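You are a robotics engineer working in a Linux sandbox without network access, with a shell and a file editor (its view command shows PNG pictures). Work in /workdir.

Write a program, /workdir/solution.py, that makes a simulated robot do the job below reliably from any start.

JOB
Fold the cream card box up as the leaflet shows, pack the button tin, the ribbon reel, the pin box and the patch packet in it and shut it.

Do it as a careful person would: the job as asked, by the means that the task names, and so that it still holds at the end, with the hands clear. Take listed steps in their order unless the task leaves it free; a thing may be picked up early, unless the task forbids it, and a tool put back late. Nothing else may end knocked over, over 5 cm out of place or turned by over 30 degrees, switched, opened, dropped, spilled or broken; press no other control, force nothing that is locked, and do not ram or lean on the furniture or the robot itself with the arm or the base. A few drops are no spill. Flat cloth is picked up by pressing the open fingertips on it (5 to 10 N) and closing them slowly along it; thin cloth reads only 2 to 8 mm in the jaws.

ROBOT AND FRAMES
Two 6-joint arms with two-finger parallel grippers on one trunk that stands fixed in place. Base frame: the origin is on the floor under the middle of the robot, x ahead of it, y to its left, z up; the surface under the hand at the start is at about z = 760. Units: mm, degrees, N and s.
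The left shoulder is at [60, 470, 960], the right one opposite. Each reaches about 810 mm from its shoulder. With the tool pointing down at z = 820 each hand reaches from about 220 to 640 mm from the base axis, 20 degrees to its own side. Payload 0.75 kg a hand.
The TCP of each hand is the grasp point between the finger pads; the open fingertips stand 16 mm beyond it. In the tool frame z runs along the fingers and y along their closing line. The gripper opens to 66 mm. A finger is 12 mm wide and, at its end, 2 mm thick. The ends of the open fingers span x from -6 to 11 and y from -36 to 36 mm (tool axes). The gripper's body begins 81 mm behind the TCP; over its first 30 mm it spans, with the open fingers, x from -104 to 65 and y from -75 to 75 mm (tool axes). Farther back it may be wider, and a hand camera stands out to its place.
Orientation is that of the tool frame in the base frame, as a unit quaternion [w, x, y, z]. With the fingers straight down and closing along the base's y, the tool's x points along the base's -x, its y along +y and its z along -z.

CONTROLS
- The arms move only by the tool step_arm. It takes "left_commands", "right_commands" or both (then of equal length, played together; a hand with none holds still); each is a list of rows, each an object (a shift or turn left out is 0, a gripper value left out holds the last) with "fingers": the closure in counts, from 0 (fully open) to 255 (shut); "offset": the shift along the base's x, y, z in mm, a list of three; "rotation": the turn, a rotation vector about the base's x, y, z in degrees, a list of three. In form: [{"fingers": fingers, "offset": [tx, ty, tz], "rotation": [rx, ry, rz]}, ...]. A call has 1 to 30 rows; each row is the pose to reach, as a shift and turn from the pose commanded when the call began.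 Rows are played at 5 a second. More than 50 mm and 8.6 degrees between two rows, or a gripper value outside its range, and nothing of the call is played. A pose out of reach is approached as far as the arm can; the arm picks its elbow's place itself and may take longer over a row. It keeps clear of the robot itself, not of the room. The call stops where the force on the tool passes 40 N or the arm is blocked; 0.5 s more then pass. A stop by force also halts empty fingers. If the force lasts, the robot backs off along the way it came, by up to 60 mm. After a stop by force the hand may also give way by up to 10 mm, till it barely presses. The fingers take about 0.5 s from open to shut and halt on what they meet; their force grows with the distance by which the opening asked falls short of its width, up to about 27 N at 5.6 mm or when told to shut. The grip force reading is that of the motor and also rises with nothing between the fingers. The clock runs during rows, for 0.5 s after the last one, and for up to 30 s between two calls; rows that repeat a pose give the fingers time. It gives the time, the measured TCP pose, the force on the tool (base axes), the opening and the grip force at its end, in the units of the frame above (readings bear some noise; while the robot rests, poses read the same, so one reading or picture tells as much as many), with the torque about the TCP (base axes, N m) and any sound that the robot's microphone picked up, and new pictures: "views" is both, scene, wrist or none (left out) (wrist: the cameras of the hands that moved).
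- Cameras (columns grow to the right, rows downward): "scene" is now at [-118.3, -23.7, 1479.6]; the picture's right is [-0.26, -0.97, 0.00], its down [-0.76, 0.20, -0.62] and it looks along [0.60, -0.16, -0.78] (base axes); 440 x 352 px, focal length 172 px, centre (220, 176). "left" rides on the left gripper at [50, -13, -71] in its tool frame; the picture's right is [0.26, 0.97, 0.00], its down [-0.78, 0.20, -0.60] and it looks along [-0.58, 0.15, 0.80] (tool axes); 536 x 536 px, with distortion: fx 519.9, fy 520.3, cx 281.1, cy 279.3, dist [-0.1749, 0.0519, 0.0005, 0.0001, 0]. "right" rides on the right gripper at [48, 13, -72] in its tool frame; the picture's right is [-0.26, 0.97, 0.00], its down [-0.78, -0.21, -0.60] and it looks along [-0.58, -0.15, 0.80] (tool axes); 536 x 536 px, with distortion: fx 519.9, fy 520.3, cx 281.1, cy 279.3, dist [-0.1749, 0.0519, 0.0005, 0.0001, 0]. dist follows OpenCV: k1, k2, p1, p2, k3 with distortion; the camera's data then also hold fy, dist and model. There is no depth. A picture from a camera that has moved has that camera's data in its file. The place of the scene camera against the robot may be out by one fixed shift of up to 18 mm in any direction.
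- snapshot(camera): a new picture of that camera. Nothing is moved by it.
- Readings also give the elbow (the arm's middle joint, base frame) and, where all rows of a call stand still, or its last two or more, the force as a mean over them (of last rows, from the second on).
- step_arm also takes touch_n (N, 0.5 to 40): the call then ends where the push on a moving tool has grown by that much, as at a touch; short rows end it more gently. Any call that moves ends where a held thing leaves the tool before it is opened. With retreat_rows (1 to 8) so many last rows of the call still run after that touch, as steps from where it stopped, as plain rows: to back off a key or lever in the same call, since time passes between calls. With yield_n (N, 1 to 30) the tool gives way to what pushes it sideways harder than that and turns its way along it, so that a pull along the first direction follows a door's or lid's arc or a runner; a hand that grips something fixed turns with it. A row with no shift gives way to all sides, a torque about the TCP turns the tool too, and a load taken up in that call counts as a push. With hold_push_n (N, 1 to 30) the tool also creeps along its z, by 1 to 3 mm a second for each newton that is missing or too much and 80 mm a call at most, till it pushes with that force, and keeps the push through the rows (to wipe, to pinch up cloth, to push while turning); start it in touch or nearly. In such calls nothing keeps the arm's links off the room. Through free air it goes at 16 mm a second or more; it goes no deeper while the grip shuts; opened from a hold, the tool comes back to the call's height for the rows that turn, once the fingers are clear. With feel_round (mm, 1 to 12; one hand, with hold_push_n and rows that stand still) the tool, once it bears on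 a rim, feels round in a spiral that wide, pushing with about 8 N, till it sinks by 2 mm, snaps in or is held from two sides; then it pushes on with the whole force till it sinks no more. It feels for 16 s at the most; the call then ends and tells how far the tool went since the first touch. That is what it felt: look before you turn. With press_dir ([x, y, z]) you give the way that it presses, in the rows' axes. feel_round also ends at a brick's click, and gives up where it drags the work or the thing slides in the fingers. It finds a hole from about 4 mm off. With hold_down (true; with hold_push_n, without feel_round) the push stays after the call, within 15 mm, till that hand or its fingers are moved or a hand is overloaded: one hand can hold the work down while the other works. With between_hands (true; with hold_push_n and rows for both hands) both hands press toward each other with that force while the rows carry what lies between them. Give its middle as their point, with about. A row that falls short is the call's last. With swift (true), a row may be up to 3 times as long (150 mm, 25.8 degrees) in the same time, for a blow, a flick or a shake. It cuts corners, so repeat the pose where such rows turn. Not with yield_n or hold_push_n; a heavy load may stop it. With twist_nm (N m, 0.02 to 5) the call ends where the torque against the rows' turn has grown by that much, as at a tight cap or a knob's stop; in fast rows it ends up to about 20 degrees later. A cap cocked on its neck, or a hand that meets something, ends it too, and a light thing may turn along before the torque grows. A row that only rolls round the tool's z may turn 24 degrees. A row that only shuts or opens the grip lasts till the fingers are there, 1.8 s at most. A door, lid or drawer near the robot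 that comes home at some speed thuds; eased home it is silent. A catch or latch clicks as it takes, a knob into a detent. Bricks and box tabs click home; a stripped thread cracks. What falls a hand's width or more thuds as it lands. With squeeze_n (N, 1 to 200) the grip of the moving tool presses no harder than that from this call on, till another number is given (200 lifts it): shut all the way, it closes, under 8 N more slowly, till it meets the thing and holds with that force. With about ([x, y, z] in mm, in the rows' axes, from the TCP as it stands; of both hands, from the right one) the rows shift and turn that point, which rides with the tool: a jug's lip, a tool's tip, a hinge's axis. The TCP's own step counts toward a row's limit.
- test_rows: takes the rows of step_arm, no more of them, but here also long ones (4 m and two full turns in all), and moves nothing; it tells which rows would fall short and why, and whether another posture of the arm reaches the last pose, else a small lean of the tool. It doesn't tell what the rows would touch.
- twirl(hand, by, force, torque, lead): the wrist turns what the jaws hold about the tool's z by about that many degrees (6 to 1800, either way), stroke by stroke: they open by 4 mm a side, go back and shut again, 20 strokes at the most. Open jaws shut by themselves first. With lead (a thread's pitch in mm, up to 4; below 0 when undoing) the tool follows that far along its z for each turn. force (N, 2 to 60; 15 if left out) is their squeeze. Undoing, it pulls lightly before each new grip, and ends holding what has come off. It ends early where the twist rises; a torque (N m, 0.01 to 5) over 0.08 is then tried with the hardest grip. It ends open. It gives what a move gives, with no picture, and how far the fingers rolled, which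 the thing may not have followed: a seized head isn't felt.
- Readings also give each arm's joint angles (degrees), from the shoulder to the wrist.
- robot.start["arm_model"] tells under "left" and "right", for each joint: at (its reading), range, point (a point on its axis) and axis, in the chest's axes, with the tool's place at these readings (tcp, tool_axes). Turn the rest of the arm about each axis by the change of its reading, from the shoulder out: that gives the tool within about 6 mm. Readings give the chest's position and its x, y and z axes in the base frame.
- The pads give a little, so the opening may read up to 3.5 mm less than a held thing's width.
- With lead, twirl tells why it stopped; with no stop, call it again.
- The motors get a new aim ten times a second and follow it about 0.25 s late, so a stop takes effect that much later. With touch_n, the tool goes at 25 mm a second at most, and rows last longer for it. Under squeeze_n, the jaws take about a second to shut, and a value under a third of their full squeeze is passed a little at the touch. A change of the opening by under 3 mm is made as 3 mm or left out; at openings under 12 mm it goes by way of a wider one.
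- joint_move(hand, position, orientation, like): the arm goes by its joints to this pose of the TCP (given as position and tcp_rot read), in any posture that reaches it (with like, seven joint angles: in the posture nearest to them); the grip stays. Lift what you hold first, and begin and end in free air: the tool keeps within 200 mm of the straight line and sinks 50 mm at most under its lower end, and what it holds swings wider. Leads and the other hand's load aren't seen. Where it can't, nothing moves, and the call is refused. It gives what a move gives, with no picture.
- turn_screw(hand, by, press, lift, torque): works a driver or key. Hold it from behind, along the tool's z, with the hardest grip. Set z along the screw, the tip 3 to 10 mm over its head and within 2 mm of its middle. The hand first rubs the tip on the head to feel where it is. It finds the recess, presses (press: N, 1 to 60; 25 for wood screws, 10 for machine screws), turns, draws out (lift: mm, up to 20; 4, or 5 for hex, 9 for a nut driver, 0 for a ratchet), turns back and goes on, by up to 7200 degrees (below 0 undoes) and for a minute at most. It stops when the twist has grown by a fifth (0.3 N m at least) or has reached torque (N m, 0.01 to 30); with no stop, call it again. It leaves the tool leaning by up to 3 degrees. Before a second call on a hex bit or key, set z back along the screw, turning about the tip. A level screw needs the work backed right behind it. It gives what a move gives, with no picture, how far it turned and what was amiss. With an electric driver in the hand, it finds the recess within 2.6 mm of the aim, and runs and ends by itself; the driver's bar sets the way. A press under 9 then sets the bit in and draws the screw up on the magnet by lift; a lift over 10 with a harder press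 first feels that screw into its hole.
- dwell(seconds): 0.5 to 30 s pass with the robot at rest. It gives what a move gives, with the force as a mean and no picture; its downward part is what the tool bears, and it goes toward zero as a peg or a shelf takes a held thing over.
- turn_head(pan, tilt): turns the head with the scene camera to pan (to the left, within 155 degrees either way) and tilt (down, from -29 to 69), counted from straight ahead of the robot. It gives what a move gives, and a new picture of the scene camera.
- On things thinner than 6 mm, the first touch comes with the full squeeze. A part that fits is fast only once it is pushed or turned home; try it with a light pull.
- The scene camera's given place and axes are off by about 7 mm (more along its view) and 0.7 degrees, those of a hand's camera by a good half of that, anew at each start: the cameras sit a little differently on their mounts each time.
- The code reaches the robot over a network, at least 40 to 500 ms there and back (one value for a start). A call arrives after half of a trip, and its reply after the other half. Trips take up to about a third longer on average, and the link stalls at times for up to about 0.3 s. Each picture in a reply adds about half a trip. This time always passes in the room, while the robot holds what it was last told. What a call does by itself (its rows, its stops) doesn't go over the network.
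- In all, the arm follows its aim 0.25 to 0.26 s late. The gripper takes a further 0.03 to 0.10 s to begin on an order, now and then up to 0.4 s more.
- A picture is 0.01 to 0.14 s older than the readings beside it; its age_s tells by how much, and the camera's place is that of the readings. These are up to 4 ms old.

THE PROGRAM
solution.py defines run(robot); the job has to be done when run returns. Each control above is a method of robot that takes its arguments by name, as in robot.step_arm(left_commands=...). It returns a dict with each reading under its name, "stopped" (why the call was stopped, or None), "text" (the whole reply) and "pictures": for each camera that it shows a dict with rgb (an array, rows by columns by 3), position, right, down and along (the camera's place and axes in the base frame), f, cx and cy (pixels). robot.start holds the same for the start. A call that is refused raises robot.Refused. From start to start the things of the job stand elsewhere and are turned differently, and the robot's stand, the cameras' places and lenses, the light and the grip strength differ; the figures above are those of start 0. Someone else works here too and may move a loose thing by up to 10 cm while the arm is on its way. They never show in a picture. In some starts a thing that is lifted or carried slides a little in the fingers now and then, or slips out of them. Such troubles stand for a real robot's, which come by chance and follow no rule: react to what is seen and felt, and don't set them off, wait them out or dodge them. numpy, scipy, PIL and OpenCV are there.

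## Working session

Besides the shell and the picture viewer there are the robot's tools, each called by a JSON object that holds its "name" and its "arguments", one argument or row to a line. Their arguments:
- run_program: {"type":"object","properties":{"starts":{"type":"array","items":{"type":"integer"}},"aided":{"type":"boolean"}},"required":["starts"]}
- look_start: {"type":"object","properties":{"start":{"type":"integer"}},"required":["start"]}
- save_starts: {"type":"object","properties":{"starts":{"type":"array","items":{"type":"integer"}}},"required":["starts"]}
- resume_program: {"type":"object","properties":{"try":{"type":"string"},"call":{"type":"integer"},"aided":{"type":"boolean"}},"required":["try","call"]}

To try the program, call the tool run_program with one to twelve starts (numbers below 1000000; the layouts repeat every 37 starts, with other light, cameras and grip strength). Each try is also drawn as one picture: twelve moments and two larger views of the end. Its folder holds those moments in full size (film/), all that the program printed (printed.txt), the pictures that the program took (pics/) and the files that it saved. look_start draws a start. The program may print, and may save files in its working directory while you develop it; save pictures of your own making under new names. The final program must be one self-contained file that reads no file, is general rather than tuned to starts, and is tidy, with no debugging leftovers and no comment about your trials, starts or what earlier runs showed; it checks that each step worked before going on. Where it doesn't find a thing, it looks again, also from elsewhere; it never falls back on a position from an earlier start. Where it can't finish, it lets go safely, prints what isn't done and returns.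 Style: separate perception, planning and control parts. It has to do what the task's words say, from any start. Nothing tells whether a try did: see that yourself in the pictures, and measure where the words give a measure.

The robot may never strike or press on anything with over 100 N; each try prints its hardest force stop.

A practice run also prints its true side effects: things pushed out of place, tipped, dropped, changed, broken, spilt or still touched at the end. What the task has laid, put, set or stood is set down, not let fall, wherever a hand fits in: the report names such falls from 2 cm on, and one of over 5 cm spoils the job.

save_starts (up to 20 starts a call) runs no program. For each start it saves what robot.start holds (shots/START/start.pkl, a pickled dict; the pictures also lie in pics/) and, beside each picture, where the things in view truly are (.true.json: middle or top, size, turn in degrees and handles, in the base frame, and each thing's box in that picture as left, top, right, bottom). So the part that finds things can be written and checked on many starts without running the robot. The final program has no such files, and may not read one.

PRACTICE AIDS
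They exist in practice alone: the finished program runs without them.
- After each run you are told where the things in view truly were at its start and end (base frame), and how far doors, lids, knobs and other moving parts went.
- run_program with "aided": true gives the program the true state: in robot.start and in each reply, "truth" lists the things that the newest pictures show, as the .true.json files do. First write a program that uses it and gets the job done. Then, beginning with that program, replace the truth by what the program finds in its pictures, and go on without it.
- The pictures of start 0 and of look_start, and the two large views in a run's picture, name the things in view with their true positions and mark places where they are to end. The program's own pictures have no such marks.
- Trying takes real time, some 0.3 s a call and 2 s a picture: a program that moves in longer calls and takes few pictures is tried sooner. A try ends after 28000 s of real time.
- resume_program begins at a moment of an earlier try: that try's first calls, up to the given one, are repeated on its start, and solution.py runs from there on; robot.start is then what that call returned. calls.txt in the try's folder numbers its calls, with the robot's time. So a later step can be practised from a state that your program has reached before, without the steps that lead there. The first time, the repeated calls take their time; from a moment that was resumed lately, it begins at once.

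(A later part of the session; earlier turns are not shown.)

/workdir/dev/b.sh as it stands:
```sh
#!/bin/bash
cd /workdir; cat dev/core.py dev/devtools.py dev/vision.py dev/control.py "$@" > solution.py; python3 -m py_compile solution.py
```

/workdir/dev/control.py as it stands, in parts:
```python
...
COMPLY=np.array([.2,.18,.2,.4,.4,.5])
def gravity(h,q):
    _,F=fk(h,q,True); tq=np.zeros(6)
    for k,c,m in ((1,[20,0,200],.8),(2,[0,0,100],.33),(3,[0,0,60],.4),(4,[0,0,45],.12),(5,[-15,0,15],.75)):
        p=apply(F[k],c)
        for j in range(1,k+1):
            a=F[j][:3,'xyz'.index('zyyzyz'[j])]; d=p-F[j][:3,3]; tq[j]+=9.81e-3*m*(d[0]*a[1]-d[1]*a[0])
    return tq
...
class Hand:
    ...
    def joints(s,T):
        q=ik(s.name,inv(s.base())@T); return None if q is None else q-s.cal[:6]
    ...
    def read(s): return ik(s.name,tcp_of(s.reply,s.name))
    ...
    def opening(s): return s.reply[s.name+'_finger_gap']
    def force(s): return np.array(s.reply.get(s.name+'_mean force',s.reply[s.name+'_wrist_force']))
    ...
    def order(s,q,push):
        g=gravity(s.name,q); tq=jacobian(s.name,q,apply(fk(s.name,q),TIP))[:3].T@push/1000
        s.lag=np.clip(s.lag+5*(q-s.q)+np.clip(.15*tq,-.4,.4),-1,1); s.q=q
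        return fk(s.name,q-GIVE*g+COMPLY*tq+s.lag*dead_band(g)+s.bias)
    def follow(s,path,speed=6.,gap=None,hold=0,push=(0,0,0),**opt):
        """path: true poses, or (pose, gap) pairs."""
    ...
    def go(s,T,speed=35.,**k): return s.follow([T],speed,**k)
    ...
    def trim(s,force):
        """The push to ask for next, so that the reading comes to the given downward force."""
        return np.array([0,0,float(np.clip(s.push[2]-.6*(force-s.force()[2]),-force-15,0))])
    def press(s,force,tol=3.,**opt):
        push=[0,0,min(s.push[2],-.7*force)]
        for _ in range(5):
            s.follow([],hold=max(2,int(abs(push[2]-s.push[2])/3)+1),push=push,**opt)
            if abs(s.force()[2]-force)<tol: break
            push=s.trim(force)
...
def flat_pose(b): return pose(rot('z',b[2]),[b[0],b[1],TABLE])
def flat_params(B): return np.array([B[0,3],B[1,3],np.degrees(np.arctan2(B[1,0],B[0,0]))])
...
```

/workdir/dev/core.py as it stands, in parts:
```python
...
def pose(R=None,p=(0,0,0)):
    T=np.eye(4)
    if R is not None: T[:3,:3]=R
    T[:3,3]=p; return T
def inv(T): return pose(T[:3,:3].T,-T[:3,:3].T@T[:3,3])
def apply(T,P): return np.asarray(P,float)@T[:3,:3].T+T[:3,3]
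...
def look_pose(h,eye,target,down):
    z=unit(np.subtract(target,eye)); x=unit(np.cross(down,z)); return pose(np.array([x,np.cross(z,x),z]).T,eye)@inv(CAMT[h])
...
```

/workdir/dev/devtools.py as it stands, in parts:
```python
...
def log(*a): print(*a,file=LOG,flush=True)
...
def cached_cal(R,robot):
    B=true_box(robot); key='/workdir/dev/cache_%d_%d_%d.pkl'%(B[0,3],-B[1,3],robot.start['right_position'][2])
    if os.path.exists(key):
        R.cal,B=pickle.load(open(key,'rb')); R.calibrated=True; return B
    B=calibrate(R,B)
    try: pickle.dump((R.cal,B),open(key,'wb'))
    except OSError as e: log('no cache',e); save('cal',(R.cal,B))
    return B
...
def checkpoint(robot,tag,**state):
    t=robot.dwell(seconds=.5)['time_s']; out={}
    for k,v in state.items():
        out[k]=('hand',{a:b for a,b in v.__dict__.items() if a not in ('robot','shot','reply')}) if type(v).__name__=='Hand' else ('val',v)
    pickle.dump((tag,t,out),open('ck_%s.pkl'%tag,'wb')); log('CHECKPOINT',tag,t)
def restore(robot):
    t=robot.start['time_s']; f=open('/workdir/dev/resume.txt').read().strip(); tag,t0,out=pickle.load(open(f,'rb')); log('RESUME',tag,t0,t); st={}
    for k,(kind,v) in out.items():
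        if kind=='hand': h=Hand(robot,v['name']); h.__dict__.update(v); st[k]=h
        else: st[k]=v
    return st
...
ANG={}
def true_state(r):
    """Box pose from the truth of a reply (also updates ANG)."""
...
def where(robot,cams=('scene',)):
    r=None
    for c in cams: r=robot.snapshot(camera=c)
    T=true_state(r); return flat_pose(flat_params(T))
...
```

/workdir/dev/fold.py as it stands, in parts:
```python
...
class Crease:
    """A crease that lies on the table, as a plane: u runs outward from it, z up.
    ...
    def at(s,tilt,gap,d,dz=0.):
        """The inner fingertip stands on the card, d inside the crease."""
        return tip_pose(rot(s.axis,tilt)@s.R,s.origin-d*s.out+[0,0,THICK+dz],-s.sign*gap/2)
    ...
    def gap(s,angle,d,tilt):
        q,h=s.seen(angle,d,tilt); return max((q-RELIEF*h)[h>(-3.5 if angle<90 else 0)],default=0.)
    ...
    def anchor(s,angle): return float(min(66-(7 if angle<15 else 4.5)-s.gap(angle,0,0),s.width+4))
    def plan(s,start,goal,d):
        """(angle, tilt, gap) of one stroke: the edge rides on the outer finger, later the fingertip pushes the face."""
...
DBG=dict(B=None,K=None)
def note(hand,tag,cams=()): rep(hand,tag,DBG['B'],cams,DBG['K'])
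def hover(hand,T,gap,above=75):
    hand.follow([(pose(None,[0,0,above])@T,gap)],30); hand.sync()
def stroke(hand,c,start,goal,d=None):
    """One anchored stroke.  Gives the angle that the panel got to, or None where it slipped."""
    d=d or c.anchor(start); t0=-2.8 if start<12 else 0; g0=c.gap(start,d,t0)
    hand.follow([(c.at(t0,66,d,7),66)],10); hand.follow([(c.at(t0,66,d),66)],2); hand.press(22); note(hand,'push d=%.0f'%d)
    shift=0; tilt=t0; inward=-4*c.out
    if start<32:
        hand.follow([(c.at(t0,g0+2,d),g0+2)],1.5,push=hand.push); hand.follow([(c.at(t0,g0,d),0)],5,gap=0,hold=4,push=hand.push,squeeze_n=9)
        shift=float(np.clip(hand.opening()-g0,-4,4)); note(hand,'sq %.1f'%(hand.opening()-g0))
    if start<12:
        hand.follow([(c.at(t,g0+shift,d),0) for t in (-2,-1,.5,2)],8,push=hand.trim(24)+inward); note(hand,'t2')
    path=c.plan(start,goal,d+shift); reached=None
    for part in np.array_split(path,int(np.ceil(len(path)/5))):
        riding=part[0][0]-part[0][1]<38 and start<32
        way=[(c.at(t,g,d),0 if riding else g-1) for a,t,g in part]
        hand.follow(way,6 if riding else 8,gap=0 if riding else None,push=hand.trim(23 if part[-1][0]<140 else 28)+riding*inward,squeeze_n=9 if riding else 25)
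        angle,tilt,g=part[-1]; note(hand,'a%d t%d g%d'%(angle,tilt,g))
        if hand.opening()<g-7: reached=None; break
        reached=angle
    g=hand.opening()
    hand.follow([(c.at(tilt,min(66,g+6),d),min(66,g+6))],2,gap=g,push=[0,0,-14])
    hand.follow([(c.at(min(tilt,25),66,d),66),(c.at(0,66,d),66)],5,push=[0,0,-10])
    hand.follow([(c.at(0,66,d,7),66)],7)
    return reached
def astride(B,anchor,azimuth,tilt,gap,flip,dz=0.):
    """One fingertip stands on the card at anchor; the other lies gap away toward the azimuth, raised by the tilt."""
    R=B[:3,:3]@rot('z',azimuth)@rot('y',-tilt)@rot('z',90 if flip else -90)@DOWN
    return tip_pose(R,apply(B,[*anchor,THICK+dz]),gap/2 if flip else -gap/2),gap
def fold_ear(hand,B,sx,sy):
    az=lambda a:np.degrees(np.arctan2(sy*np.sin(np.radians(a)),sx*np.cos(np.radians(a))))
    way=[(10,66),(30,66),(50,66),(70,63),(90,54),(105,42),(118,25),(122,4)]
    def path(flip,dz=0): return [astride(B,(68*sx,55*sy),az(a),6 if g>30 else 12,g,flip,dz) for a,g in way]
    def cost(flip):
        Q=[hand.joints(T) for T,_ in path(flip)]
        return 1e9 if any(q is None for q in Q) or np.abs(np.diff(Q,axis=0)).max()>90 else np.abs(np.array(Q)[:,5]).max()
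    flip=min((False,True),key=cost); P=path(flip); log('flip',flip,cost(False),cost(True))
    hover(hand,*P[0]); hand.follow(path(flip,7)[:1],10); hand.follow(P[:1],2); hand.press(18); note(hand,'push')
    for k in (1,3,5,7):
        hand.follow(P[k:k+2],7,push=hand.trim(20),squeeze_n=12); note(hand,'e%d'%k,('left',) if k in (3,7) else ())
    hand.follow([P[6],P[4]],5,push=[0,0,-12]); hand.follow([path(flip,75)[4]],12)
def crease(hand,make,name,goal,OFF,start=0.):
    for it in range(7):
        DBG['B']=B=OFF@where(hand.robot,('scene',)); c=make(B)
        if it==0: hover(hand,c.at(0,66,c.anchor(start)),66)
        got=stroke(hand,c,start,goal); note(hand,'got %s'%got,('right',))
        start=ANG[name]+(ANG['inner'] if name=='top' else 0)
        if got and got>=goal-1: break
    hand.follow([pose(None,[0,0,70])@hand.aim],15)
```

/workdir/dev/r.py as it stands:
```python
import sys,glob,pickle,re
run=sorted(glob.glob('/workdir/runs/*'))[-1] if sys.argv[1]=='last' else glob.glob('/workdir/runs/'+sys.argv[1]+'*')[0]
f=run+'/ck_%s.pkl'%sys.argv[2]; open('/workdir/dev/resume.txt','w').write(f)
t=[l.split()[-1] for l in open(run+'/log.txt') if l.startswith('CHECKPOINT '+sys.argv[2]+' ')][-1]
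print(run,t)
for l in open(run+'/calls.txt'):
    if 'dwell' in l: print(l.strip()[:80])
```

```bash
cd /workdir; cut -c1-150 $(ls -d runs/* | tail -1)/log.txt
```

```text
--- side+
sync 0.9000000000000004 [ 0.6  0.4 -1.5]
push d=8 [155.1 0.3 -2.0] [89.2 0.1 1.0] F [-0.4 0.6 19.3] g65.9/0.1 (-4.8 3.4 -0.1|-0.2 -0.0 0.5) 
sq -1.5 [147.3 0.1 -1.6] [90.2 -0.1 1.1] F [4.4 1.5 18.5] g57.2/8.6 (-4.7 3.2 0.5|0.0 0.1 0.5) 
t2 [141.3 -2.1 2.4] [86.9 -1.9 1.2] F [7.3 1.7 11.5] g54.4/9.0 (-10.6 2.2 -0.0|0.2 -0.0 0.1) side+=4.5
a25 t22 g56 [115.9 -1.8 12.3] [87.4 -1.9 1.7] F [-7.0 -1.9 19.2] g30.4/0.3 (-11.7 2.0 0.5|0.0 0.1 0.1) 
got None [149.7 -0.8 2.8] [83.9 -1.1 4.0] F [0.0 0.2 -1.6] g65.9/0.1 (-13.6 1.2 0.4|-0.0 -0.0 1.2) 
push d=8 [155.3 -0.2 -2.0] [89.9 -0.2 1.1] F [2.4 1.3 22.7] g65.5/0.1 (-4.8 3.4 -0.1|0.2 -0.2 0.5) 
sq -1.6 [146.5 -0.9 -1.8] [89.5 -0.6 0.9] F [3.9 1.1 21.3] g57.1/8.1 (-5.4 3.4 0.5|0.0 0.1 0.4) 
t2 [142.3 -1.9 2.7] [87.3 -1.7 1.2] F [8.3 2.6 12.4] g55.1/7.0 (-9.7 2.4 0.1|0.1 -0.0 0.3) side+=4.9
a25 t22 g56 [102.9 -2.2 4.8] [94.1 -2.3 1.6] F [-5.7 -1.3 15.7] g9.4/0.1 (-5.0 2.5 0.4|-0.0 0.2 -0.1) side+=3.2
got None [152.0 -1.2 6.2] [85.9 -1.2 7.1] F [0.9 0.5 -2.7] g66.1/0.0 (-13.1 0.7 0.4|-0.0 0.1 1.6) side+=3.2
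push d=8 [154.7 -0.1 -1.9] [89.1 -0.0 1.1] F [-0.8 -0.7 19.7] g65.7/0.1 (-4.7 3.4 0.2|0.1 0.0 0.5) side+=3.2
sq -0.5 [147.6 0.0 -1.6] [89.6 0.0 1.1] F [3.0 0.9 17.6] g58.0/5.3 (-4.1 3.4 -0.0|0.2 0.0 0.4) side+=3.5
t2 [142.3 -2.0 2.7] [86.4 -1.7 1.4] F [6.7 1.1 11.4] g56.0/9.4 (-9.0 2.3 -0.1|0.2 0.0 0.1) side+=8.1
a28 t21 g57 [135.4 -2.2 21.2] [85.2 -2.0 1.8] F [5.8 1.7 18.5] g53.8/6.5 (-11.6 2.1 0.1|0.1 0.1 0.2) side+=28.9
a53 t44 g55 [123.5 -2.2 37.2] [86.5 -2.3 2.3] F [1.4 -0.8 30.7] g50.8/5.8 (-11.8 2.2 0.1|0.1 0.0 0.1) side+=51.9
got 53.2 [150.9 -1.8 3.7] [85.7 -1.6 4.7] F [1.3 -0.1 -2.3] g65.2/0.0 (-11.8 2.1 0.4|-0.0 0.2 0.2) side+=22.8
push d=16 [144.2 2.1 1.2] [79.4 2.1 1.3] F [3.4 1.7 20.8] g64.8/0.0 (-4.7 3.3 -0.1|0.2 0.0 0.5) side+=22.8
sq 1.1 [142.2 2.1 1.1] [79.6 2.1 1.2] F [4.3 1.5 19.5] g62.6/8.9 (-4.7 3.3 -0.1|0.2 -0.0 0.5) side+=23.0
a42 t14 g59 [129.7 -0.9 13.9] [80.3 -0.8 1.8] F [5.9 2.4 8.6] g50.8/3.7 (-14.5 0.8 0.1|0.1 0.2 0.5) side+=40.3
got None [144.4 -0.4 7.1] [78.3 -0.7 7.4] F [1.1 -0.8 -2.3] g66.1/0.1 (-21.3 -0.7 0.2|0.1 -0.1 0.9) side+=23.3
push d=16 [143.0 1.1 0.7] [76.9 0.9 1.2] F [-1.6 -0.3 19.1] g66.1/0.1 (-4.4 3.3 -0.1|0.2 -0.1 0.4) side+=23.3
sq 3.7 [142.2 1.0 1.2] [77.0 0.9 1.2] F [2.5 0.2 17.7] g65.2/7.4 (-4.4 3.3 -0.1|0.2 -0.0 0.4) side+=23.7
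a43 t13 g62 [132.4 -0.8 14.7] [77.9 -0.8 2.0] F [4.1 1.4 9.2] g56.0/3.3 (-10.7 1.9 -0.1|0.2 0.1 0.5) side+=41.3
a63 t28 g57 [121.9 -2.4 23.5] [80.7 -1.9 2.4] F [5.2 1.6 12.3] g46.3/5.1 (-17.7 0.7 0.1|0.1 0.1 0.3) side+=52.8
got None [142.5 -1.1 4.0] [76.6 -1.2 4.9] F [-0.4 0.5 -2.2] g65.9/0.0 (-24.2 -0.7 0.4|-0.0 0.2 1.0) side+=24.3
push d=17 [143.8 1.0 1.1] [78.3 1.0 1.3] F [1.4 0.6 20.3] g65.5/0.2 (-4.6 3.0 0.1|0.1 0.1 0.5) side+=24.3
sq 1.9 [141.5 0.8 1.2] [78.1 0.9 1.3] F [3.2 1.2 19.9] g63.4/8.8 (-4.6 3.0 0.1|0.1 0.2 0.5) side+=24.6
a44 t14 g60 [131.8 -1.1 15.2] [76.8 -0.8 1.9] F [6.2 3.0 8.9] g56.5/4.6 (-10.1 1.7 0.2|0.1 0.1 0.3) side+=42.7
a64 t28 g56 [120.6 -2.5 24.2] [79.4 -2.1 2.5] F [5.9 1.5 10.9] g46.6/4.9 (-17.7 0.2 0.1|0.1 0.2 0.3) side+=54.5
got None [141.2 -2.3 3.4] [75.5 -2.2 4.5] F [0.1 -0.4 -2.4] g65.7/0.0 (-24.1 -1.2 0.2|0.0 0.1 1.0) side+=25.9
push d=18 [143.4 -0.2 1.0] [77.9 -0.1 1.2] F [2.9 -0.2 20.2] g65.5/0.2 (-4.5 3.0 0.2|0.1 0.1 0.5) side+=25.9
sq 1.5 [140.9 -0.2 1.6] [77.9 -0.0 1.4] F [3.8 1.0 18.6] g63.0/9.3 (-4.6 3.0 0.2|0.1 0.1 0.5) side+=26.3
a45 t14 g59 [132.5 -1.3 15.3] [76.9 -0.9 1.9] F [5.7 1.4 5.6] g57.2/1.3 (-8.6 2.3 0.1|-0.0 -0.1 0.3) side+=45.5
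a65 t28 g55 [121.9 -2.1 24.8] [78.7 -1.7 2.1] F [6.1 2.2 15.9] g48.8/6.2 (-13.8 1.2 0.2|0.1 0.2 0.5) side+=59.4
STOP stopped in row 4 (right hand): the held thing left the tool;
a85 t42 g49 [113.8 -2.8 34.7] [79.0 -2.7 2.8] F [9.9 1.6 22.6] g47.2/0.1 (-21.8 0.8 0.1|0.1 0.2 0.4) side+=58.7
got 85.9 [143.8 -1.6 8.0] [77.7 -0.9 8.6] F [-0.5 -0.4 -2.6] g66.1/0.0 (-24.2 0.0 0.4|-0.0 0.2 0.7) side+=31.8
up [147.0 -0.7 83.4] [80.9 0.2 83.0] F [-0.2 0.4 -3.2] g66.1/0.1 (-24.2 0.0 0.4|-0.0 0.2 0.7) side+=31.8
--- side-
sync 0.8999999999999773 [0.4 1.2 2. ]
push d=8 [-89.0 0.2 75.6] [-155.1 0.1 75.4] F [0.4 0.4 1.8] g66.1/0.0 (-4.5 2.8 0.2|0.1 0.1 0.5) 
sq -18.7 [-99.6 -2.2 73.3] [-139.6 -2.1 73.4] F [-0.7 -1.0 -0.1] g40.0/0.0 (-4.5 2.8 0.2|0.1 0.1 0.5) 
t2 [-104.7 3.1 75.7] [-123.7 3.2 77.2] F [-1.2 -0.6 -0.5] g19.1/0.1 (-4.5 2.8 0.2|0.1 0.1 0.5) 
a25 t23 g54 [-106.0 8.4 85.8] [-106.0 8.4 85.8] F [-2.6 0.0 0.6] g0.0/18.4 (-4.5 2.8 0.2|0.1 0.1 0.5) 
got None [-84.8 6.6 85.3] [-150.9 6.7 87.4] F [-0.2 -0.2 -2.2] g66.1/0.1 (-4.3 2.7 0.4|-0.0 0.1 0.6) 
push d=8 [-87.8 0.9 75.8] [-153.9 0.9 75.4] F [0.3 -0.6 -0.3] g66.1/0.0 (-4.5 2.8 0.4|-0.0 0.1 0.5) 
sq -17.7 [-99.6 -1.8 73.5] [-140.6 -1.6 73.6] F [0.8 1.4 0.5] g41.0/0.1 (-4.5 2.8 0.4|-0.0 0.1 0.5) 
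t2 [-106.9 3.7 76.0] [-120.9 3.8 77.1] F [-0.6 -1.5 -0.1] g14.0/0.1 (-4.5 2.8 0.4|-0.0 0.1 0.5) 
a25 t23 g54 [-106.4 8.6 85.4] [-106.4 8.6 85.4] F [-2.0 -0.7 -0.2] g0.0/5.8 (-4.5 2.8 0.4|-0.0 0.1 0.5) 
got None [-84.6 5.8 85.1] [-150.6 5.8 87.4] F [-0.3 -0.3 -2.6] g66.1/0.0 (-4.5 2.8 0.4|-0.0 0.1 0.5) 
push d=8 [-88.4 0.8 75.5] [-154.5 0.7 75.3] F [-0.6 -0.3 0.7] g66.1/0.1 (-4.5 2.8 0.4|-0.0 0.1 0.5) 
sq -18.7 [-100.0 -1.7 73.8] [-140.0 -1.8 73.9] F [0.7 0.8 0.1] g40.0/0.1 (-4.5 2.8 0.4|-0.0 0.1 0.5) 
t2 [-106.1 3.7 76.5] [-122.0 3.8 77.8] F [-0.4 -1.5 -1.0] g16.0/0.0 (-4.5 2.8 0.4|-0.0 0.1 0.5) 
a25 t23 g54 [-106.1 8.3 85.9] [-106.1 8.3 85.9] F [-1.7 -1.4 -0.3] g0.0/18.7 (-4.5 2.8 0.4|-0.0 0.1 0.5) 
got None [-84.6 6.6 85.0] [-150.3 6.7 87.2] F [0.6 -0.7 -2.8] g65.7/0.2 (-4.5 2.8 0.4|-0.0 0.1 0.5) 
push d=8 [-87.9 1.4 75.7] [-153.6 1.2 75.3] F [0.9 0.3 0.8] g65.7/0.1 (-4.5 2.8 0.4|-0.0 0.1 0.5) 
sq -19.8 [-100.8 -2.6 73.6] [-139.7 -2.4 73.8] F [-0.8 0.3 0.0] g38.9/0.0 (-4.5 2.8 0.4|-0.0 0.1 0.5) 
t2 [-106.3 3.4 76.4] [-121.2 3.5 77.5] F [-2.6 -1.9 -0.4] g14.9/0.2 (-4.5 2.8 0.4|-0.0 0.1 0.5) 
a25 t23 g54 [-106.0 8.5 85.7] [-106.0 8.5 85.7] F [-2.5 -0.5 0.2] g0.0/0.0 (-4.5 2.8 0.4|-0.0 0.1 0.5) 
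got None [-85.0 6.6 85.1] [-151.1 6.7 87.4] F [0.9 -0.3 -1.9] g66.1/0.1 (-4.5 2.8 0.4|-0.0 0.1 0.5) 
push d=8 [-88.0 0.9 76.0] [-154.1 0.8 75.4] F [0.6 0.1 1.0] g66.1/0.0 (-4.5 2.8 0.4|-0.0 0.1 0.5) 
sq -19.6 [-100.4 -3.0 73.9] [-139.5 -2.9 74.0] F [0.1 0.6 0.0] g39.1/0.1 (-4.5 2.8 0.4|-0.0 0.1 0.5) 
t2 [-106.0 2.9 77.0] [-121.7 3.0 78.2] F [-1.3 -2.4 -0.8] g15.7/0.1 (-4.5 2.8 0.4|-0.0 0.1 0.5) 
a25 t23 g54 [-106.5 7.8 86.5] [-106.6 7.8 86.5] F [-2.8 -1.4 0.1] g0.2/0.0 (-4.5 2.8 0.4|-0.0 0.1 0.5) 
got None [-85.2 6.3 85.0] [-151.3 6.3 87.1] F [0.3 0.8 -2.2] g66.1/0.0 (-4.5 2.8 0.4|-0.0 0.1 0.5) 
push d=8 [-88.8 0.9 75.8] [-154.9 0.9 75.4] F [-0.2 -0.4 1.2] g66.1/0.1 (-4.5 2.8 0.4|-0.0 0.1 0.5) 
sq -18.7 [-100.8 -2.8 74.1] [-140.8 -2.7 74.3] F [-0.6 -0.7 -0.1] g40.0/0.2 (-4.5 2.8 0.4|-0.0 0.1 0.5) 
t2 [-105.8 3.4 77.0] [-122.3 3.4 78.3] F [-2.9 -1.6 -0.2] g16.6/0.1 (-4.5 2.8 0.4|-0.0 0.1 0.5) 
a25 t23 g54 [-106.0 8.0 86.0] [-106.0 8.0 86.0] F [-2.0 -1.4 -0.1] g0.0/18.6 (-4.5 2.8 0.4|-0.0 0.1 0.5) 
got None [-85.2 6.4 85.7] [-151.2 6.2 87.8] F [-1.0 0.2 -2.3] g66.1/0.0 (-4.5 2.8 0.4|-0.0 0.1 0.5) 
push d=8 [-87.8 1.6 76.5] [-153.9 1.6 76.1] F [-0.1 1.2 0.5] g66.1/0.1 (-4.5 2.8 0.4|-0.0 0.1 0.5) 
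sq -22.7 [-102.1 -2.5 74.4] [-138.1 -2.3 74.5] F [0.1 0.0 0.1] g36.0/0.0 (-4.5 2.8 0.4|-0.0 0.1 0.5) 
t2 [-108.0 3.2 76.9] [-120.1 3.2 77.8] F [-2.3 -1.1 -0.9] g12.1/0.1 (-4.5 2.8 0.4|-0.0 0.1 0.5) 
a25 t23 g54 [-106.2 7.7 86.1] [-106.4 7.7 86.2] F [-2.0 -1.5 -0.4] g0.2/0.1 (-4.5 2.8 0.4|-0.0 0.1 0.5) 
got None [-85.4 6.1 85.4] [-150.9 6.3 87.7] F [0.7 0.8 -2.0] g65.5/0.1 (-4.5 2.8 0.4|-0.0 0.1 0.5) 
up [-82.0 11.8 157.2] [-147.4 11.8 158.9] F [0.2 -0.1 -1.3] g65.5/0.1 (-4.5 2.8 0.4|-0.0 0.1 0.5) 
CHECKPOINT sides 327.4
--- fear+
flip False 117.08605810784114 1000000000.0
push [58.2 52.7 62.3] [122.6 63.9 66.8] F [1.2 1.2 1.0] g65.5/0.0 (-4.6 2.9 0.3|-0.0 0.1 0.5) side+=31.8
e1 [54.7 54.1 59.4] [96.5 104.4 62.9] F [0.1 0.4 -0.3] g65.5/0.1 (-4.6 2.9 0.3|-0.0 0.1 0.5) side+=31.8
e3 [56.4 53.5 56.1] [56.6 109.1 60.8] F [1.5 2.4 -1.7] g55.8/0.0 (-4.6 2.9 0.3|-0.0 0.1 0.5) side+=31.8
e5 [56.2 54.9 59.6] [45.2 76.4 65.3] F [-1.8 -0.8 -0.8] g24.8/0.0 (-4.6 2.9 0.3|-0.0 0.1 0.5) side+=31.8
e7 [60.9 55.0 62.2] [56.7 61.8 64.2] F [-2.1 -1.0 0.0] g8.3/0.0 (-4.6 2.9 0.3|-0.0 0.1 0.5) side+=31.8
up [77.2 66.1 156.4] [77.2 120.1 163.5] F [-0.5 0.0 -3.0] g54.4/0.0 (-4.6 2.9 0.3|-0.0 0.1 0.5) side+=31.8
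--- fear-
flip False 66.5826153901742 1000000000.0
push [-68.4 57.6 73.7] [-132.8 69.2 83.2] F [1.3 0.9 0.7] g66.1/0.0 (-4.5 2.8 0.3|-0.0 0.1 0.5) 
e1 [-70.2 54.6 71.0] [-112.0 105.2 79.2] F [-1.5 -1.8 -0.1] g66.1/0.0 (-4.5 2.8 0.3|-0.0 0.1 0.5) 
e3 [-71.3 52.6 70.1] [-71.3 105.3 74.6] F [0.2 0.3 -0.1] g52.9/0.1 (-4.5 2.8 0.3|-0.0 0.1 0.5) 
e5 [-71.8 55.0 73.1] [-60.3 76.7 77.6] F [1.5 1.9 0.3] g25.0/0.0 (-4.5 2.8 0.3|-0.0 0.1 0.5) 
e7 [-72.7 50.3 73.2] [-65.9 61.0 75.7] F [2.7 1.6 -0.5] g13.0/0.1 (-4.5 2.8 0.3|-0.0 0.1 0.5) 
up [-60.0 66.3 155.4] [-60.2 120.3 162.4] F [0.0 -0.1 -1.3] g54.5/0.0 (-4.5 2.8 0.3|-0.0 0.1 0.5) 
CHECKPOINT ears 390.6
```

```bash
cd /workdir; python3 - <<'E'
s=open('dev/control.py').read()
s=s.replace("s.lag=np.clip(s.lag+5*(q-s.q)+np.clip(.15*tq,-.4,.4),-1,1); s.q=q",
 "loaded=np.clip(tq/4,-1,1)*LOADED\n        s.lag=np.clip(s.lag+5*(q-s.q)+np.clip(.15*tq,-.4,.4),np.maximum(loaded,0)-1,np.minimum(loaded,0)+1); s.q=q")
s=s.replace("def gravity(","LOADED=1.7\ndef gravity(",1)
open('dev/control.py','w').write(s)
s=open('dev/fold.py').read()
a=s.index('def stroke'); b=s.index('def astride(')
s=s[:a]+'''def brief_note(hand,c,g):
    true_state(hand.reply); f=hand.force(); a=sum(ANG.get(k,0) for k in DBG['K'])
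    DBG['line']+=' | %.0f g%+.1f N%.0f P%+.0f'%(a,hand.opening()-g,f[2],f@c.out)
def stroke(hand,c,start,goal,d=None):
    """One anchored stroke.  Gives the angle that the panel got to, or None where it slipped."""
    d=d or c.anchor(start); t0=-2.8 if start<12 else 0; g0=c.gap(start,d,t0); DBG['line']='d%.0f'%d
    hand.follow([(c.at(t0,66,d,7),66)],10); hand.follow([(c.at(t0,66,d),66)],2); hand.press(PAR['N'])
    shift=0; tilt=t0
    if start<32:
        hand.follow([(c.at(t0,g0+2,d),g0+2)],1.5,push=hand.push); hand.follow([(c.at(t0,g0,d),0)],5,gap=0,hold=4,push=hand.push,squeeze_n=PAR['S'])
        shift=float(np.clip(hand.opening()-g0+1,-4,4)); brief_note(hand,c,g0)
    path=c.plan(start,goal,d+shift); reached=None
    if start<12: path=[(start,t,g0+shift) for t in (-2,-.5,1.5)]+path
    for part in np.array_split(path,int(np.ceil(len(path)/5))):
        riding=part[0][0]-part[0][1]<38 and start<32
        way=[(c.at(t,g-1,d),g-(5 if riding else 1)) for a,t,g in part]
        hand.follow(way,6 if riding else 8,gap=way[0][1] if riding else None,push=hand.trim(PAR['N'] if part[-1][0]<140 else 28),squeeze_n=PAR['S'] if riding else 25)
        angle,tilt,g=part[-1]; brief_note(hand,c,g-1)
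        if riding and hand.opening()<g-4: reached=None; break
        reached=angle
    g=hand.opening()
    hand.follow([(c.at(tilt,min(66,g+6),d),min(66,g+6))],2,gap=g,push=[0,0,-14])
    hand.follow([(c.at(min(tilt,25),66,d),66),(c.at(0,66,d),66)],5,push=[0,0,-10])
    hand.follow([(c.at(0,66,d,7),66)],7)
    return reached
PAR=dict(N=24,S=9)
'''+s[b:]
a=s.index('def crease(')
s=s[:a]+'''def crease(hand,make,keys,goal,OFF,start=0.,tries=7):
    DBG['K']=keys; log('---',keys); B=OFF@where(hand.robot,('scene',))
    for it in range(tries):
        DBG['B']=B; c=make(B)
        if it==0: hover(hand,c.at(0,66,c.anchor(start)),66)
        got=stroke(hand,c,start,goal); B1=OFF@where(hand.robot,('right','scene')); start=sum(ANG.get(k,0) for k in keys)
        log(DBG['line'],'=> got',got and round(got),'rest %.1f'%start,'moved',flat_params(B1)-flat_params(B)); B=B1
        if got and got>=goal-1: break
    hand.follow([pose(None,[0,0,70])@hand.aim],15)
'''
open('dev/fold.py','w').write(s)
E
cat > dev/e10.py <<'E'
def run(robot):
    R=Hand(robot,'right'); L=Hand(robot,'left')
    B=cached_cal(R,robot); OFF=B@inv(flat_pose(flat_params(true_state(robot.start))))
    L.go(look_pose('left',apply(B,[-90,330,130]),apply(B,[-10,50,20]),[0,0,1]))
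    for name in ('side+','side-'):
        crease(R,lambda B:Crease(B,name),[name],135,OFF,tries=5)
        if ANG[name]<55: return
    checkpoint(robot,'sides',R=R,L=L,OFF=OFF)
    for sx,sy,name,side in ((1,1,'fear+','side+'),(-1,1,'fear-','side-')):
        DBG['K']=[name,side]; DBG['B']=B=OFF@where(robot,('scene',)); log('---',name)
        fold_ear(R,B,sx,sy); note(R,'up',('left',))
    checkpoint(robot,'ears',R=R,L=L,OFF=OFF)
E
dev/b.sh dev/fold.py dev/e10.py
```

```text
(no output)
```

{"name": "run_program", "arguments": {
  "starts": [19],
  "aided": true
}}

```text
start 19: the program ran to its end; ended at 200 s after 122 calls; force stops 1, the hardest at 40 N; side effects: kit right back ear is still touched; picture: runs/027_start19/film.png
truly, at the start (base frame, mm): cream card box middle [395.0, -300.0, 761.0], turned 180.0 degrees; button tin middle [425.0, 136.0, 774.0], turned -106.0 degrees; cream card box inside top [395.0, -302.0, 763.0], turned 180.0 degrees; ribbon reel middle [319.0, 77.0, 774.0], turned -106.0 degrees; pin box middle [402.0, 53.0, 773.0], turned -106.0 degrees; patch packet middle [342.0, 160.0, 774.0], turned -106.0 degrees; cream card box left side middle [517.0, -300.0, 761.0], turned to -0.0 degrees (shut 90.0, open 0.0); cream card box front wall middle [395.0, -183.0, 761.0], turned to -0.0 degrees (shut 90.0, open 0.0); cream card box back wall middle [395.0, -418.0, 761.0], turned to -0.0 degrees (shut 90.0, open 0.0); cream card box left front ear middle [517.0, -183.0, 761.0], turned to -0.0 degrees (shut 90.0, open 0.0); cream card box wall top middle [395.0, -154.0, 761.0], turned to 0.0 degrees (shut 90.0, open 0.0); cream card box left back ear middle [517.0, -417.0, 761.0], turned to 0.0 degrees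 (shut 90.0, open 0.0); cream card box right side middle [273.0, -300.0, 761.0], turned to 0.0 degrees (shut 90.0, open 0.0); leaflet middle [673.0, -370.0, 893.0], turned -97.0 degrees; cream card box inner wall middle [395.0, -126.0, 761.0], turned to 0.0 degrees (shut 90.0, open 0.0); wooden tray middle [372.0, 107.0, 766.0], turned -106.0 degrees
truly, at the end (base frame, mm): cream card box middle [341.0, -373.0, 762.0], turned 146.0 degrees; button tin middle [425.0, 136.0, 774.0], turned -106.0 degrees; cream card box inside top [340.0, -374.0, 763.0], turned 146.0 degrees; ribbon reel middle [319.0, 77.0, 774.0], turned -106.0 degrees; pin box middle [402.0, 53.0, 773.0], turned -106.0 degrees; patch packet middle [342.0, 160.0, 774.0], turned -106.0 degrees; cream card box right front ear middle [329.0, -224.0, 789.0], turned to 19.1 degrees (shut 90.0, open 0.0); cream card box right side middle [256.0, -315.0, 786.0], turned to 75.5 degrees (shut 90.0, open 0.0); cream card box front wall middle [407.0, -276.0, 762.0], turned to 0.2 degrees (shut 90.0, open 0.0); cream card box wall top middle [423.0, -252.0, 762.0], turned to 1.2 degrees (shut 90.0, open 0.0); cream card box inner wall middle [439.0, -228.0, 762.0], turned to 0.0 degrees (shut 90.0, open 0.0); wooden tray middle [372.0, 107.0, 766.0], turned -106.0 degrees; cream card box left front ear middle [464.0, -335.0, 795.0], turned to 66.9 degrees (shut 90.0, open 0.0); cream card box left side middle [429.0, -432.0, 785.0], turned to 68.1 degrees (shut 90.0, open 0.0); cream card box back wall middle [276.0, -470.0, 761.0], turned to -0.0 degrees (shut 90.0, open 0.0); cream card box left back ear middle [364.0, -529.0, 785.0], turned to -0.1 degrees (shut 90.0, open 0.0)
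truly, parts that move: cream card box left side turns from 90 (shut) to 0 (open) degrees: -0 at the start, -0 to 134.1 on the way, 68.1 at the end; cream card box front wall turns from 90 (shut) to 0 (open) degrees: -0 at the start, -3.5 to 0.2 on the way, 0.2 at the end; cream card box back wall turns from 90 (shut) to 0 (open) degrees: -0 at the start, -0 to 0.8 on the way, -0 at the end; cream card box left front ear turns from 90 (shut) to 0 (open) degrees: -0 at the start, -0.1 to 133.6 on the way, 66.9 at the end; cream card box wall top turns from 90 (shut) to 0 (open) degrees: 0 at the start, 0 to 2.9 on the way, 1.2 at the end; cream card box left back ear turns from 90 (shut) to 0 (open) degrees: 0 at the start, -0.1 to 0 on the way, -0.1 at the end; cream card box right side turns from 90 (shut) to 0 (open) degrees: 0 at the start, 0 to 135 on the way, 75.5 at the end; cream card box inner wall turns from 90 (shut) to 0 (open) degrees: 0 at the start, 0 to 0 on the way, 0 at the end
```

```bash
cd /workdir; cut -c1-220 $(ls -d runs/* | tail -1)/log.txt
```

```text
--- ['side+']
sync 0.9000000000000004 [ 0.6  0.4 -1.5]
d8 | 0 g-1.3 N22 P+4 | 13 g-0.5 N22 P+8 | 33 g-1.3 N24 P+5 | 53 g-2.4 N18 P+8 => got 50 rest 23.0 moved [-2.9 -1.3  0. ]
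d16 | 23 g+0.8 N22 P+4 | 43 g-0.6 N22 P+4 | 63 g-1.6 N19 P+6 | 82 g-2.0 N21 P+6 => got 83 rest 40.3 moved [-2.5 -1.   0.2]
d26 | 69 g-0.6 N22 P+3 | 92 g+0.4 N24 P+0 | 118 g-1.7 N22 P+2 | 134 g-0.6 N22 P+4 => got 135 rest 70.0 moved [-3.4 -1.4  0.2]
--- ['side-']
d8 | 0 g-3.3 N19 P+2 | 8 g-0.6 N23 P+3 | 28 g-1.1 N24 P+3 | 48 g-2.0 N28 P+6 => got 45 rest 20.4 moved [-0.6  0.2  0.2]
d15 | 20 g+0.2 N14 P-1 | 41 g-0.4 N24 P+1 | 60 g-0.6 N27 P+3 | 76 g-1.3 N26 P+3 => got 75 rest 35.9 moved [-0.5 -0.1  0. ]
d23 | 62 g-0.3 N20 P+2 | 87 g-1.1 N25 P+4 | 113 g-2.1 N24 P+4 | 135 g-1.1 N28 P+5 => got 135 rest 71.4 moved [-1.9  0.1  0.1]
CHECKPOINT sides 145.7
--- fear+
flip False 114.24410558042206 1000000000.0
push [67.7 53.9 1.6] [131.7 65.2 8.3] F [2.5 0.5 16.4] g65.3/0.1 (-4.7 3.3 -0.2|0.1 0.0 0.5) side+=69.9
e1 [67.4 54.6 1.3] [110.4 103.2 8.1] F [4.4 1.2 17.7] g65.2/0.1 (-4.8 3.3 -0.3|0.2 -0.1 0.5) side+=83.5 fear+=7.9
e3 [64.7 56.6 1.4] [66.1 109.9 6.9] F [1.3 0.9 16.6] g53.6/0.0 (-9.1 -3.3 -0.0|0.0 -0.0 4.3) side+=89.7 fear+=54.6
e5 [64.2 57.1 1.6] [52.1 80.6 7.3] F [-2.7 -0.4 18.5] g27.0/0.0 (-9.2 -3.2 -0.1|0.1 -0.1 4.4) side+=73.5 fear+=106.0
e7 [63.8 57.3 1.6] [57.7 67.2 4.1] F [-0.2 3.2 19.3] g11.9/0.0 (-9.4 -3.1 -0.1|0.0 0.0 4.4) side+=72.0 fear+=133.6
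up [67.4 55.2 78.1] [67.5 109.1 83.7] F [-0.6 0.8 -2.4] g54.2/0.1 (-8.9 -4.8 0.2|-0.0 0.0 4.2) side+=68.1 fear+=67.5
--- fear-
flip False 54.09425045814124 1000000000.0
push [-69.1 55.6 1.5] [-133.3 66.6 8.3] F [0.7 -0.1 17.8] g65.5/0.1 (-4.5 3.6 -0.2|0.1 -0.1 0.5) side-=71.2 fear-=-1.2
e1 [-67.9 54.8 1.6] [-111.7 103.7 8.4] F [0.7 -0.8 16.6] g66.1/0.1 (-4.5 3.5 -0.1|0.1 0.0 0.5) side-=84.8 fear-=9.1
e3 [-66.5 51.7 3.6] [-74.2 111.8 9.3] F [0.8 0.6 25.7] g60.8/9.8 (-14.9 -14.1 1.4|0.7 -0.2 -12.1) side-=102.7 fear-=21.8
e5 [-67.4 42.8 3.9] [-49.5 97.5 16.3] F [6.4 2.6 25.3] g58.9/10.5 (-43.0 -42.7 1.1|0.7 -0.2 -33.3) side-=99.0 fear-=29.9
STOP stopped in row 2 (right hand): the force on the tool passed 
e7 [-72.9 40.5 2.1] [-50.4 89.9 14.5] F [-0.9 0.1 2.5] g55.6/0.2 (-51.8 -53.8 -0.1|0.1 -0.1 -38.5) side-=88.9 fear-=40.2
up [-64.6 56.9 81.6] [-65.0 111.0 87.9] F [0.6 0.5 -3.0] g54.5/0.1 (-46.3 -54.3 0.1|0.0 0.0 -37.9) side-=75.5 fear-=19.1
CHECKPOINT ears 199.5
```

```bash
cd /workdir; python3 - <<'E'
s=open('dev/fold.py').read()
a=s.index('def fold_ear'); b=s.index('def crease(')
s=s[:a]+'''def fold_ear(hand,B,sx,sy):
    az=lambda a:np.degrees(np.arctan2(sy*np.sin(np.radians(a)),sx*np.cos(np.radians(a))))
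    way=[(35,66),(55,66),(75,66),(92,66),(110,62),(122,50),(130,35),(132,20),(132,12),(132,4)]
    def path(flip,dz=0): return [astride(B,(81*sx,56*sy),az(a),5 if g>30 else 11,g,flip,dz) for a,g in way]
    def cost(flip):
        Q=[hand.joints(T) for T,_ in path(flip)]
        return 1e9 if any(q is None for q in Q) or np.abs(np.diff(Q,axis=0)).max()>90 else np.abs(np.array(Q)[:,5]).max()
    flip=min((False,True),key=cost); P=path(flip); DBG['line']='flip %d %.0f'%(flip,cost(flip))
    def say():
        T=true_state(hand.reply); DBG['line']+=' | '+'/'.join('%.0f'%ANG.get(k,0) for k in DBG['K'])+' g%.0f N%.0f'%(hand.opening(),hand.force()[2])
    hover(hand,*P[0]); hand.follow(path(flip,7)[:1],10); hand.follow(P[:1],2); hand.press(22); say()
    for part in (P[1:3],P[3:4],P[4:6],P[6:9]):
        hand.follow(part,7,push=hand.trim(22),squeeze_n=12); say()
    hand.follow([(P[9][0],0)],gap=0,hold=3,push=hand.push); say()
    hand.follow([P[7],P[6],P[5],P[4]],4,gap=12,push=[0,0,-14]); hand.follow([path(flip,75)[4]],12)
'''+s[b:]
open('dev/fold.py','w').write(s)
E
cat > dev/e11.py <<'E'
def run(robot):
    st=restore(robot); R,L,OFF=st['R'],st['L'],st['OFF']; B=OFF@where(robot,('left','scene'))
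    for sx,sy,name,side in ((1,1,'fear+','side+'),(-1,1,'fear-','side-'),(-1,-1,'bear-','side-'),(1,-1,'bear+','side+')):
        DBG['K']=[name,side]; DBG['B']=B
        fold_ear(R,B,sx,sy); B1=OFF@where(robot,('right','scene')); log(name,DBG['line'],'=> rest',ANG[name],ANG[side],'moved',flat_params(B1)-flat_params(B)); B=B1
    note(R,'up',('left',))
    checkpoint(robot,'ears',R=R,L=L,OFF=OFF)
E
python3 dev/r.py last sides; dev/b.sh dev/fold.py dev/e11.py
```

```text
/workdir/runs/027_start19 145.7
92 145.7 s dwell
122 199.5 s dwell
```

{"name": "resume_program", "arguments": {
  "try": "027_start19",
  "call": 92,
  "aided": true
}}

```text
start 19: the program ran to its end; ended at 252 s after 60 calls; force stops 0; side effects: none; picture: runs/028_start19/film.png
truly, at the start (base frame, mm): cream card box middle [395.0, -300.0, 761.0], turned 180.0 degrees; button tin middle [425.0, 136.0, 774.0], turned -106.0 degrees; cream card box inside top [395.0, -302.0, 763.0], turned 180.0 degrees; ribbon reel middle [319.0, 77.0, 774.0], turned -106.0 degrees; pin box middle [402.0, 53.0, 773.0], turned -106.0 degrees; patch packet middle [342.0, 160.0, 774.0], turned -106.0 degrees; cream card box left side middle [517.0, -300.0, 761.0], turned to -0.0 degrees (shut 90.0, open 0.0); cream card box front wall middle [395.0, -183.0, 761.0], turned to -0.0 degrees (shut 90.0, open 0.0); cream card box back wall middle [395.0, -418.0, 761.0], turned to -0.0 degrees (shut 90.0, open 0.0); cream card box left front ear middle [517.0, -183.0, 761.0], turned to -0.0 degrees (shut 90.0, open 0.0); cream card box wall top middle [395.0, -154.0, 761.0], turned to 0.0 degrees (shut 90.0, open 0.0); cream card box left back ear middle [517.0, -417.0, 761.0],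 turned to 0.0 degrees (shut 90.0, open 0.0); cream card box right side middle [273.0, -300.0, 761.0], turned to 0.0 degrees (shut 90.0, open 0.0); leaflet middle [673.0, -370.0, 893.0], turned -97.0 degrees; cream card box inner wall middle [395.0, -126.0, 761.0], turned to 0.0 degrees (shut 90.0, open 0.0); wooden tray middle [372.0, 107.0, 766.0], turned -106.0 degrees
truly, at the end (base frame, mm): cream card box middle [375.0, -303.0, 762.0], turned -179.0 degrees; button tin middle [425.0, 136.0, 774.0], turned -106.0 degrees; cream card box inside top [375.0, -304.0, 763.0], turned -179.0 degrees; ribbon reel middle [319.0, 77.0, 774.0], turned -106.0 degrees; pin box middle [402.0, 53.0, 773.0], turned -106.0 degrees; patch packet middle [342.0, 160.0, 774.0], turned -106.0 degrees; cream card box left back ear middle [460.0, -397.0, 797.0], turned to 76.7 degrees (shut 90.0, open 0.0); cream card box left side middle [484.0, -302.0, 784.0], turned to 62.3 degrees (shut 90.0, open 0.0); cream card box inner wall middle [373.0, -128.0, 762.0], turned to 0.0 degrees (shut 90.0, open 0.0); cream card box back wall middle [377.0, -420.0, 762.0], turned to -0.0 degrees (shut 90.0, open 0.0); cream card box wall top middle [374.0, -157.0, 762.0], turned to -0.0 degrees (shut 90.0, open 0.0); cream card box front wall middle [374.0, -185.0, 762.0], turned to 0.1 degrees (shut 90.0, open 0.0); cream card box right back ear middle [295.0, -399.0, 796.0], turned to 75.8 degrees (shut 90.0, open 0.0); cream card box right front ear middle [294.0, -208.0, 796.0], turned to 75.7 degrees (shut 90.0, open 0.0); wooden tray middle [372.0, 107.0, 766.0], turned -106.0 degrees; cream card box left lid wing middle [490.0, -534.0, 762.0], turned to 0.0 degrees (shut 90.0, open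 0.0)
truly, parts that move: cream card box left side turns from 90 (shut) to 0 (open) degrees: -0 at the start, -0 to 134.1 on the way, 62.3 at the end; cream card box front wall turns from 90 (shut) to 0 (open) degrees: -0 at the start, -0 to 0.1 on the way, 0.1 at the end; cream card box back wall turns from 90 (shut) to 0 (open) degrees: -0 at the start, -0 to -0 on the way, -0 at the end; cream card box left front ear turns from 90 (shut) to 0 (open) degrees: -0 at the start, -0.1 to 141.8 on the way, 72.1 at the end; cream card box wall top turns from 90 (shut) to 0 (open) degrees: 0 at the start, 0 to 0 on the way, -0 at the end; cream card box left back ear turns from 90 (shut) to 0 (open) degrees: 0 at the start, -0.1 to 144.6 on the way, 76.7 at the end; cream card box right side turns from 90 (shut) to 0 (open) degrees: 0 at the start, 0 to 135 on the way, 66.4 at the end; cream card box inner wall turns from 90 (shut) to 0 (open) degrees: 0 at the start, 0 to 0 on the way, 0 at the end
```

```bash
cd /workdir; cut -c1-260 $(ls -d runs/* | tail -1)/log.txt
```

```text
RESUME sides 145.7 145.7
fear+ flip 0 87 | -0/70 g65 N19 | 24/86 g66 N20 | 52/80 g65 N18 | 86/70 g50 N20 | 117/63 g24 N24 | 142/61 g6 N21 => rest 72.4 60.7 moved [ 0.4 -1.7 -0.1]
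fear- flip 0 84 | -1/71 g65 N19 | 21/93 g65 N20 | 51/88 g64 N22 | 91/75 g51 N28 | 124/66 g25 N21 | 149/65 g8 N25 => rest 76.1 64.4 moved [-3.4 -1.8  0.2]
bear- flip 1 83 | -1/64 g66 N19 | 20/91 g66 N22 | 44/87 g66 N20 | 84/75 g49 N22 | 124/67 g16 N26 | 141/67 g4 N20 => rest 75.9 66.4 moved [-5.   4.6 -0.3]
bear+ flip 1 68 | -0/61 g66 N19 | 25/87 g66 N20 | 52/82 g66 N22 | 88/71 g50 N20 | 124/63 g20 N27 | 145/62 g6 N25 => rest 76.7 62.3 moved [0.1 0.1 0.1]
up [59.1 -114.8 83.7] [80.2 -57.2 78.4] F [-0.1 0.6 -3.2] g61.6/0.0 (-4.7 3.3 0.4|-0.0 0.1 0.6) side+=62.3 bear+=76.7
CHECKPOINT ears 252.0
```

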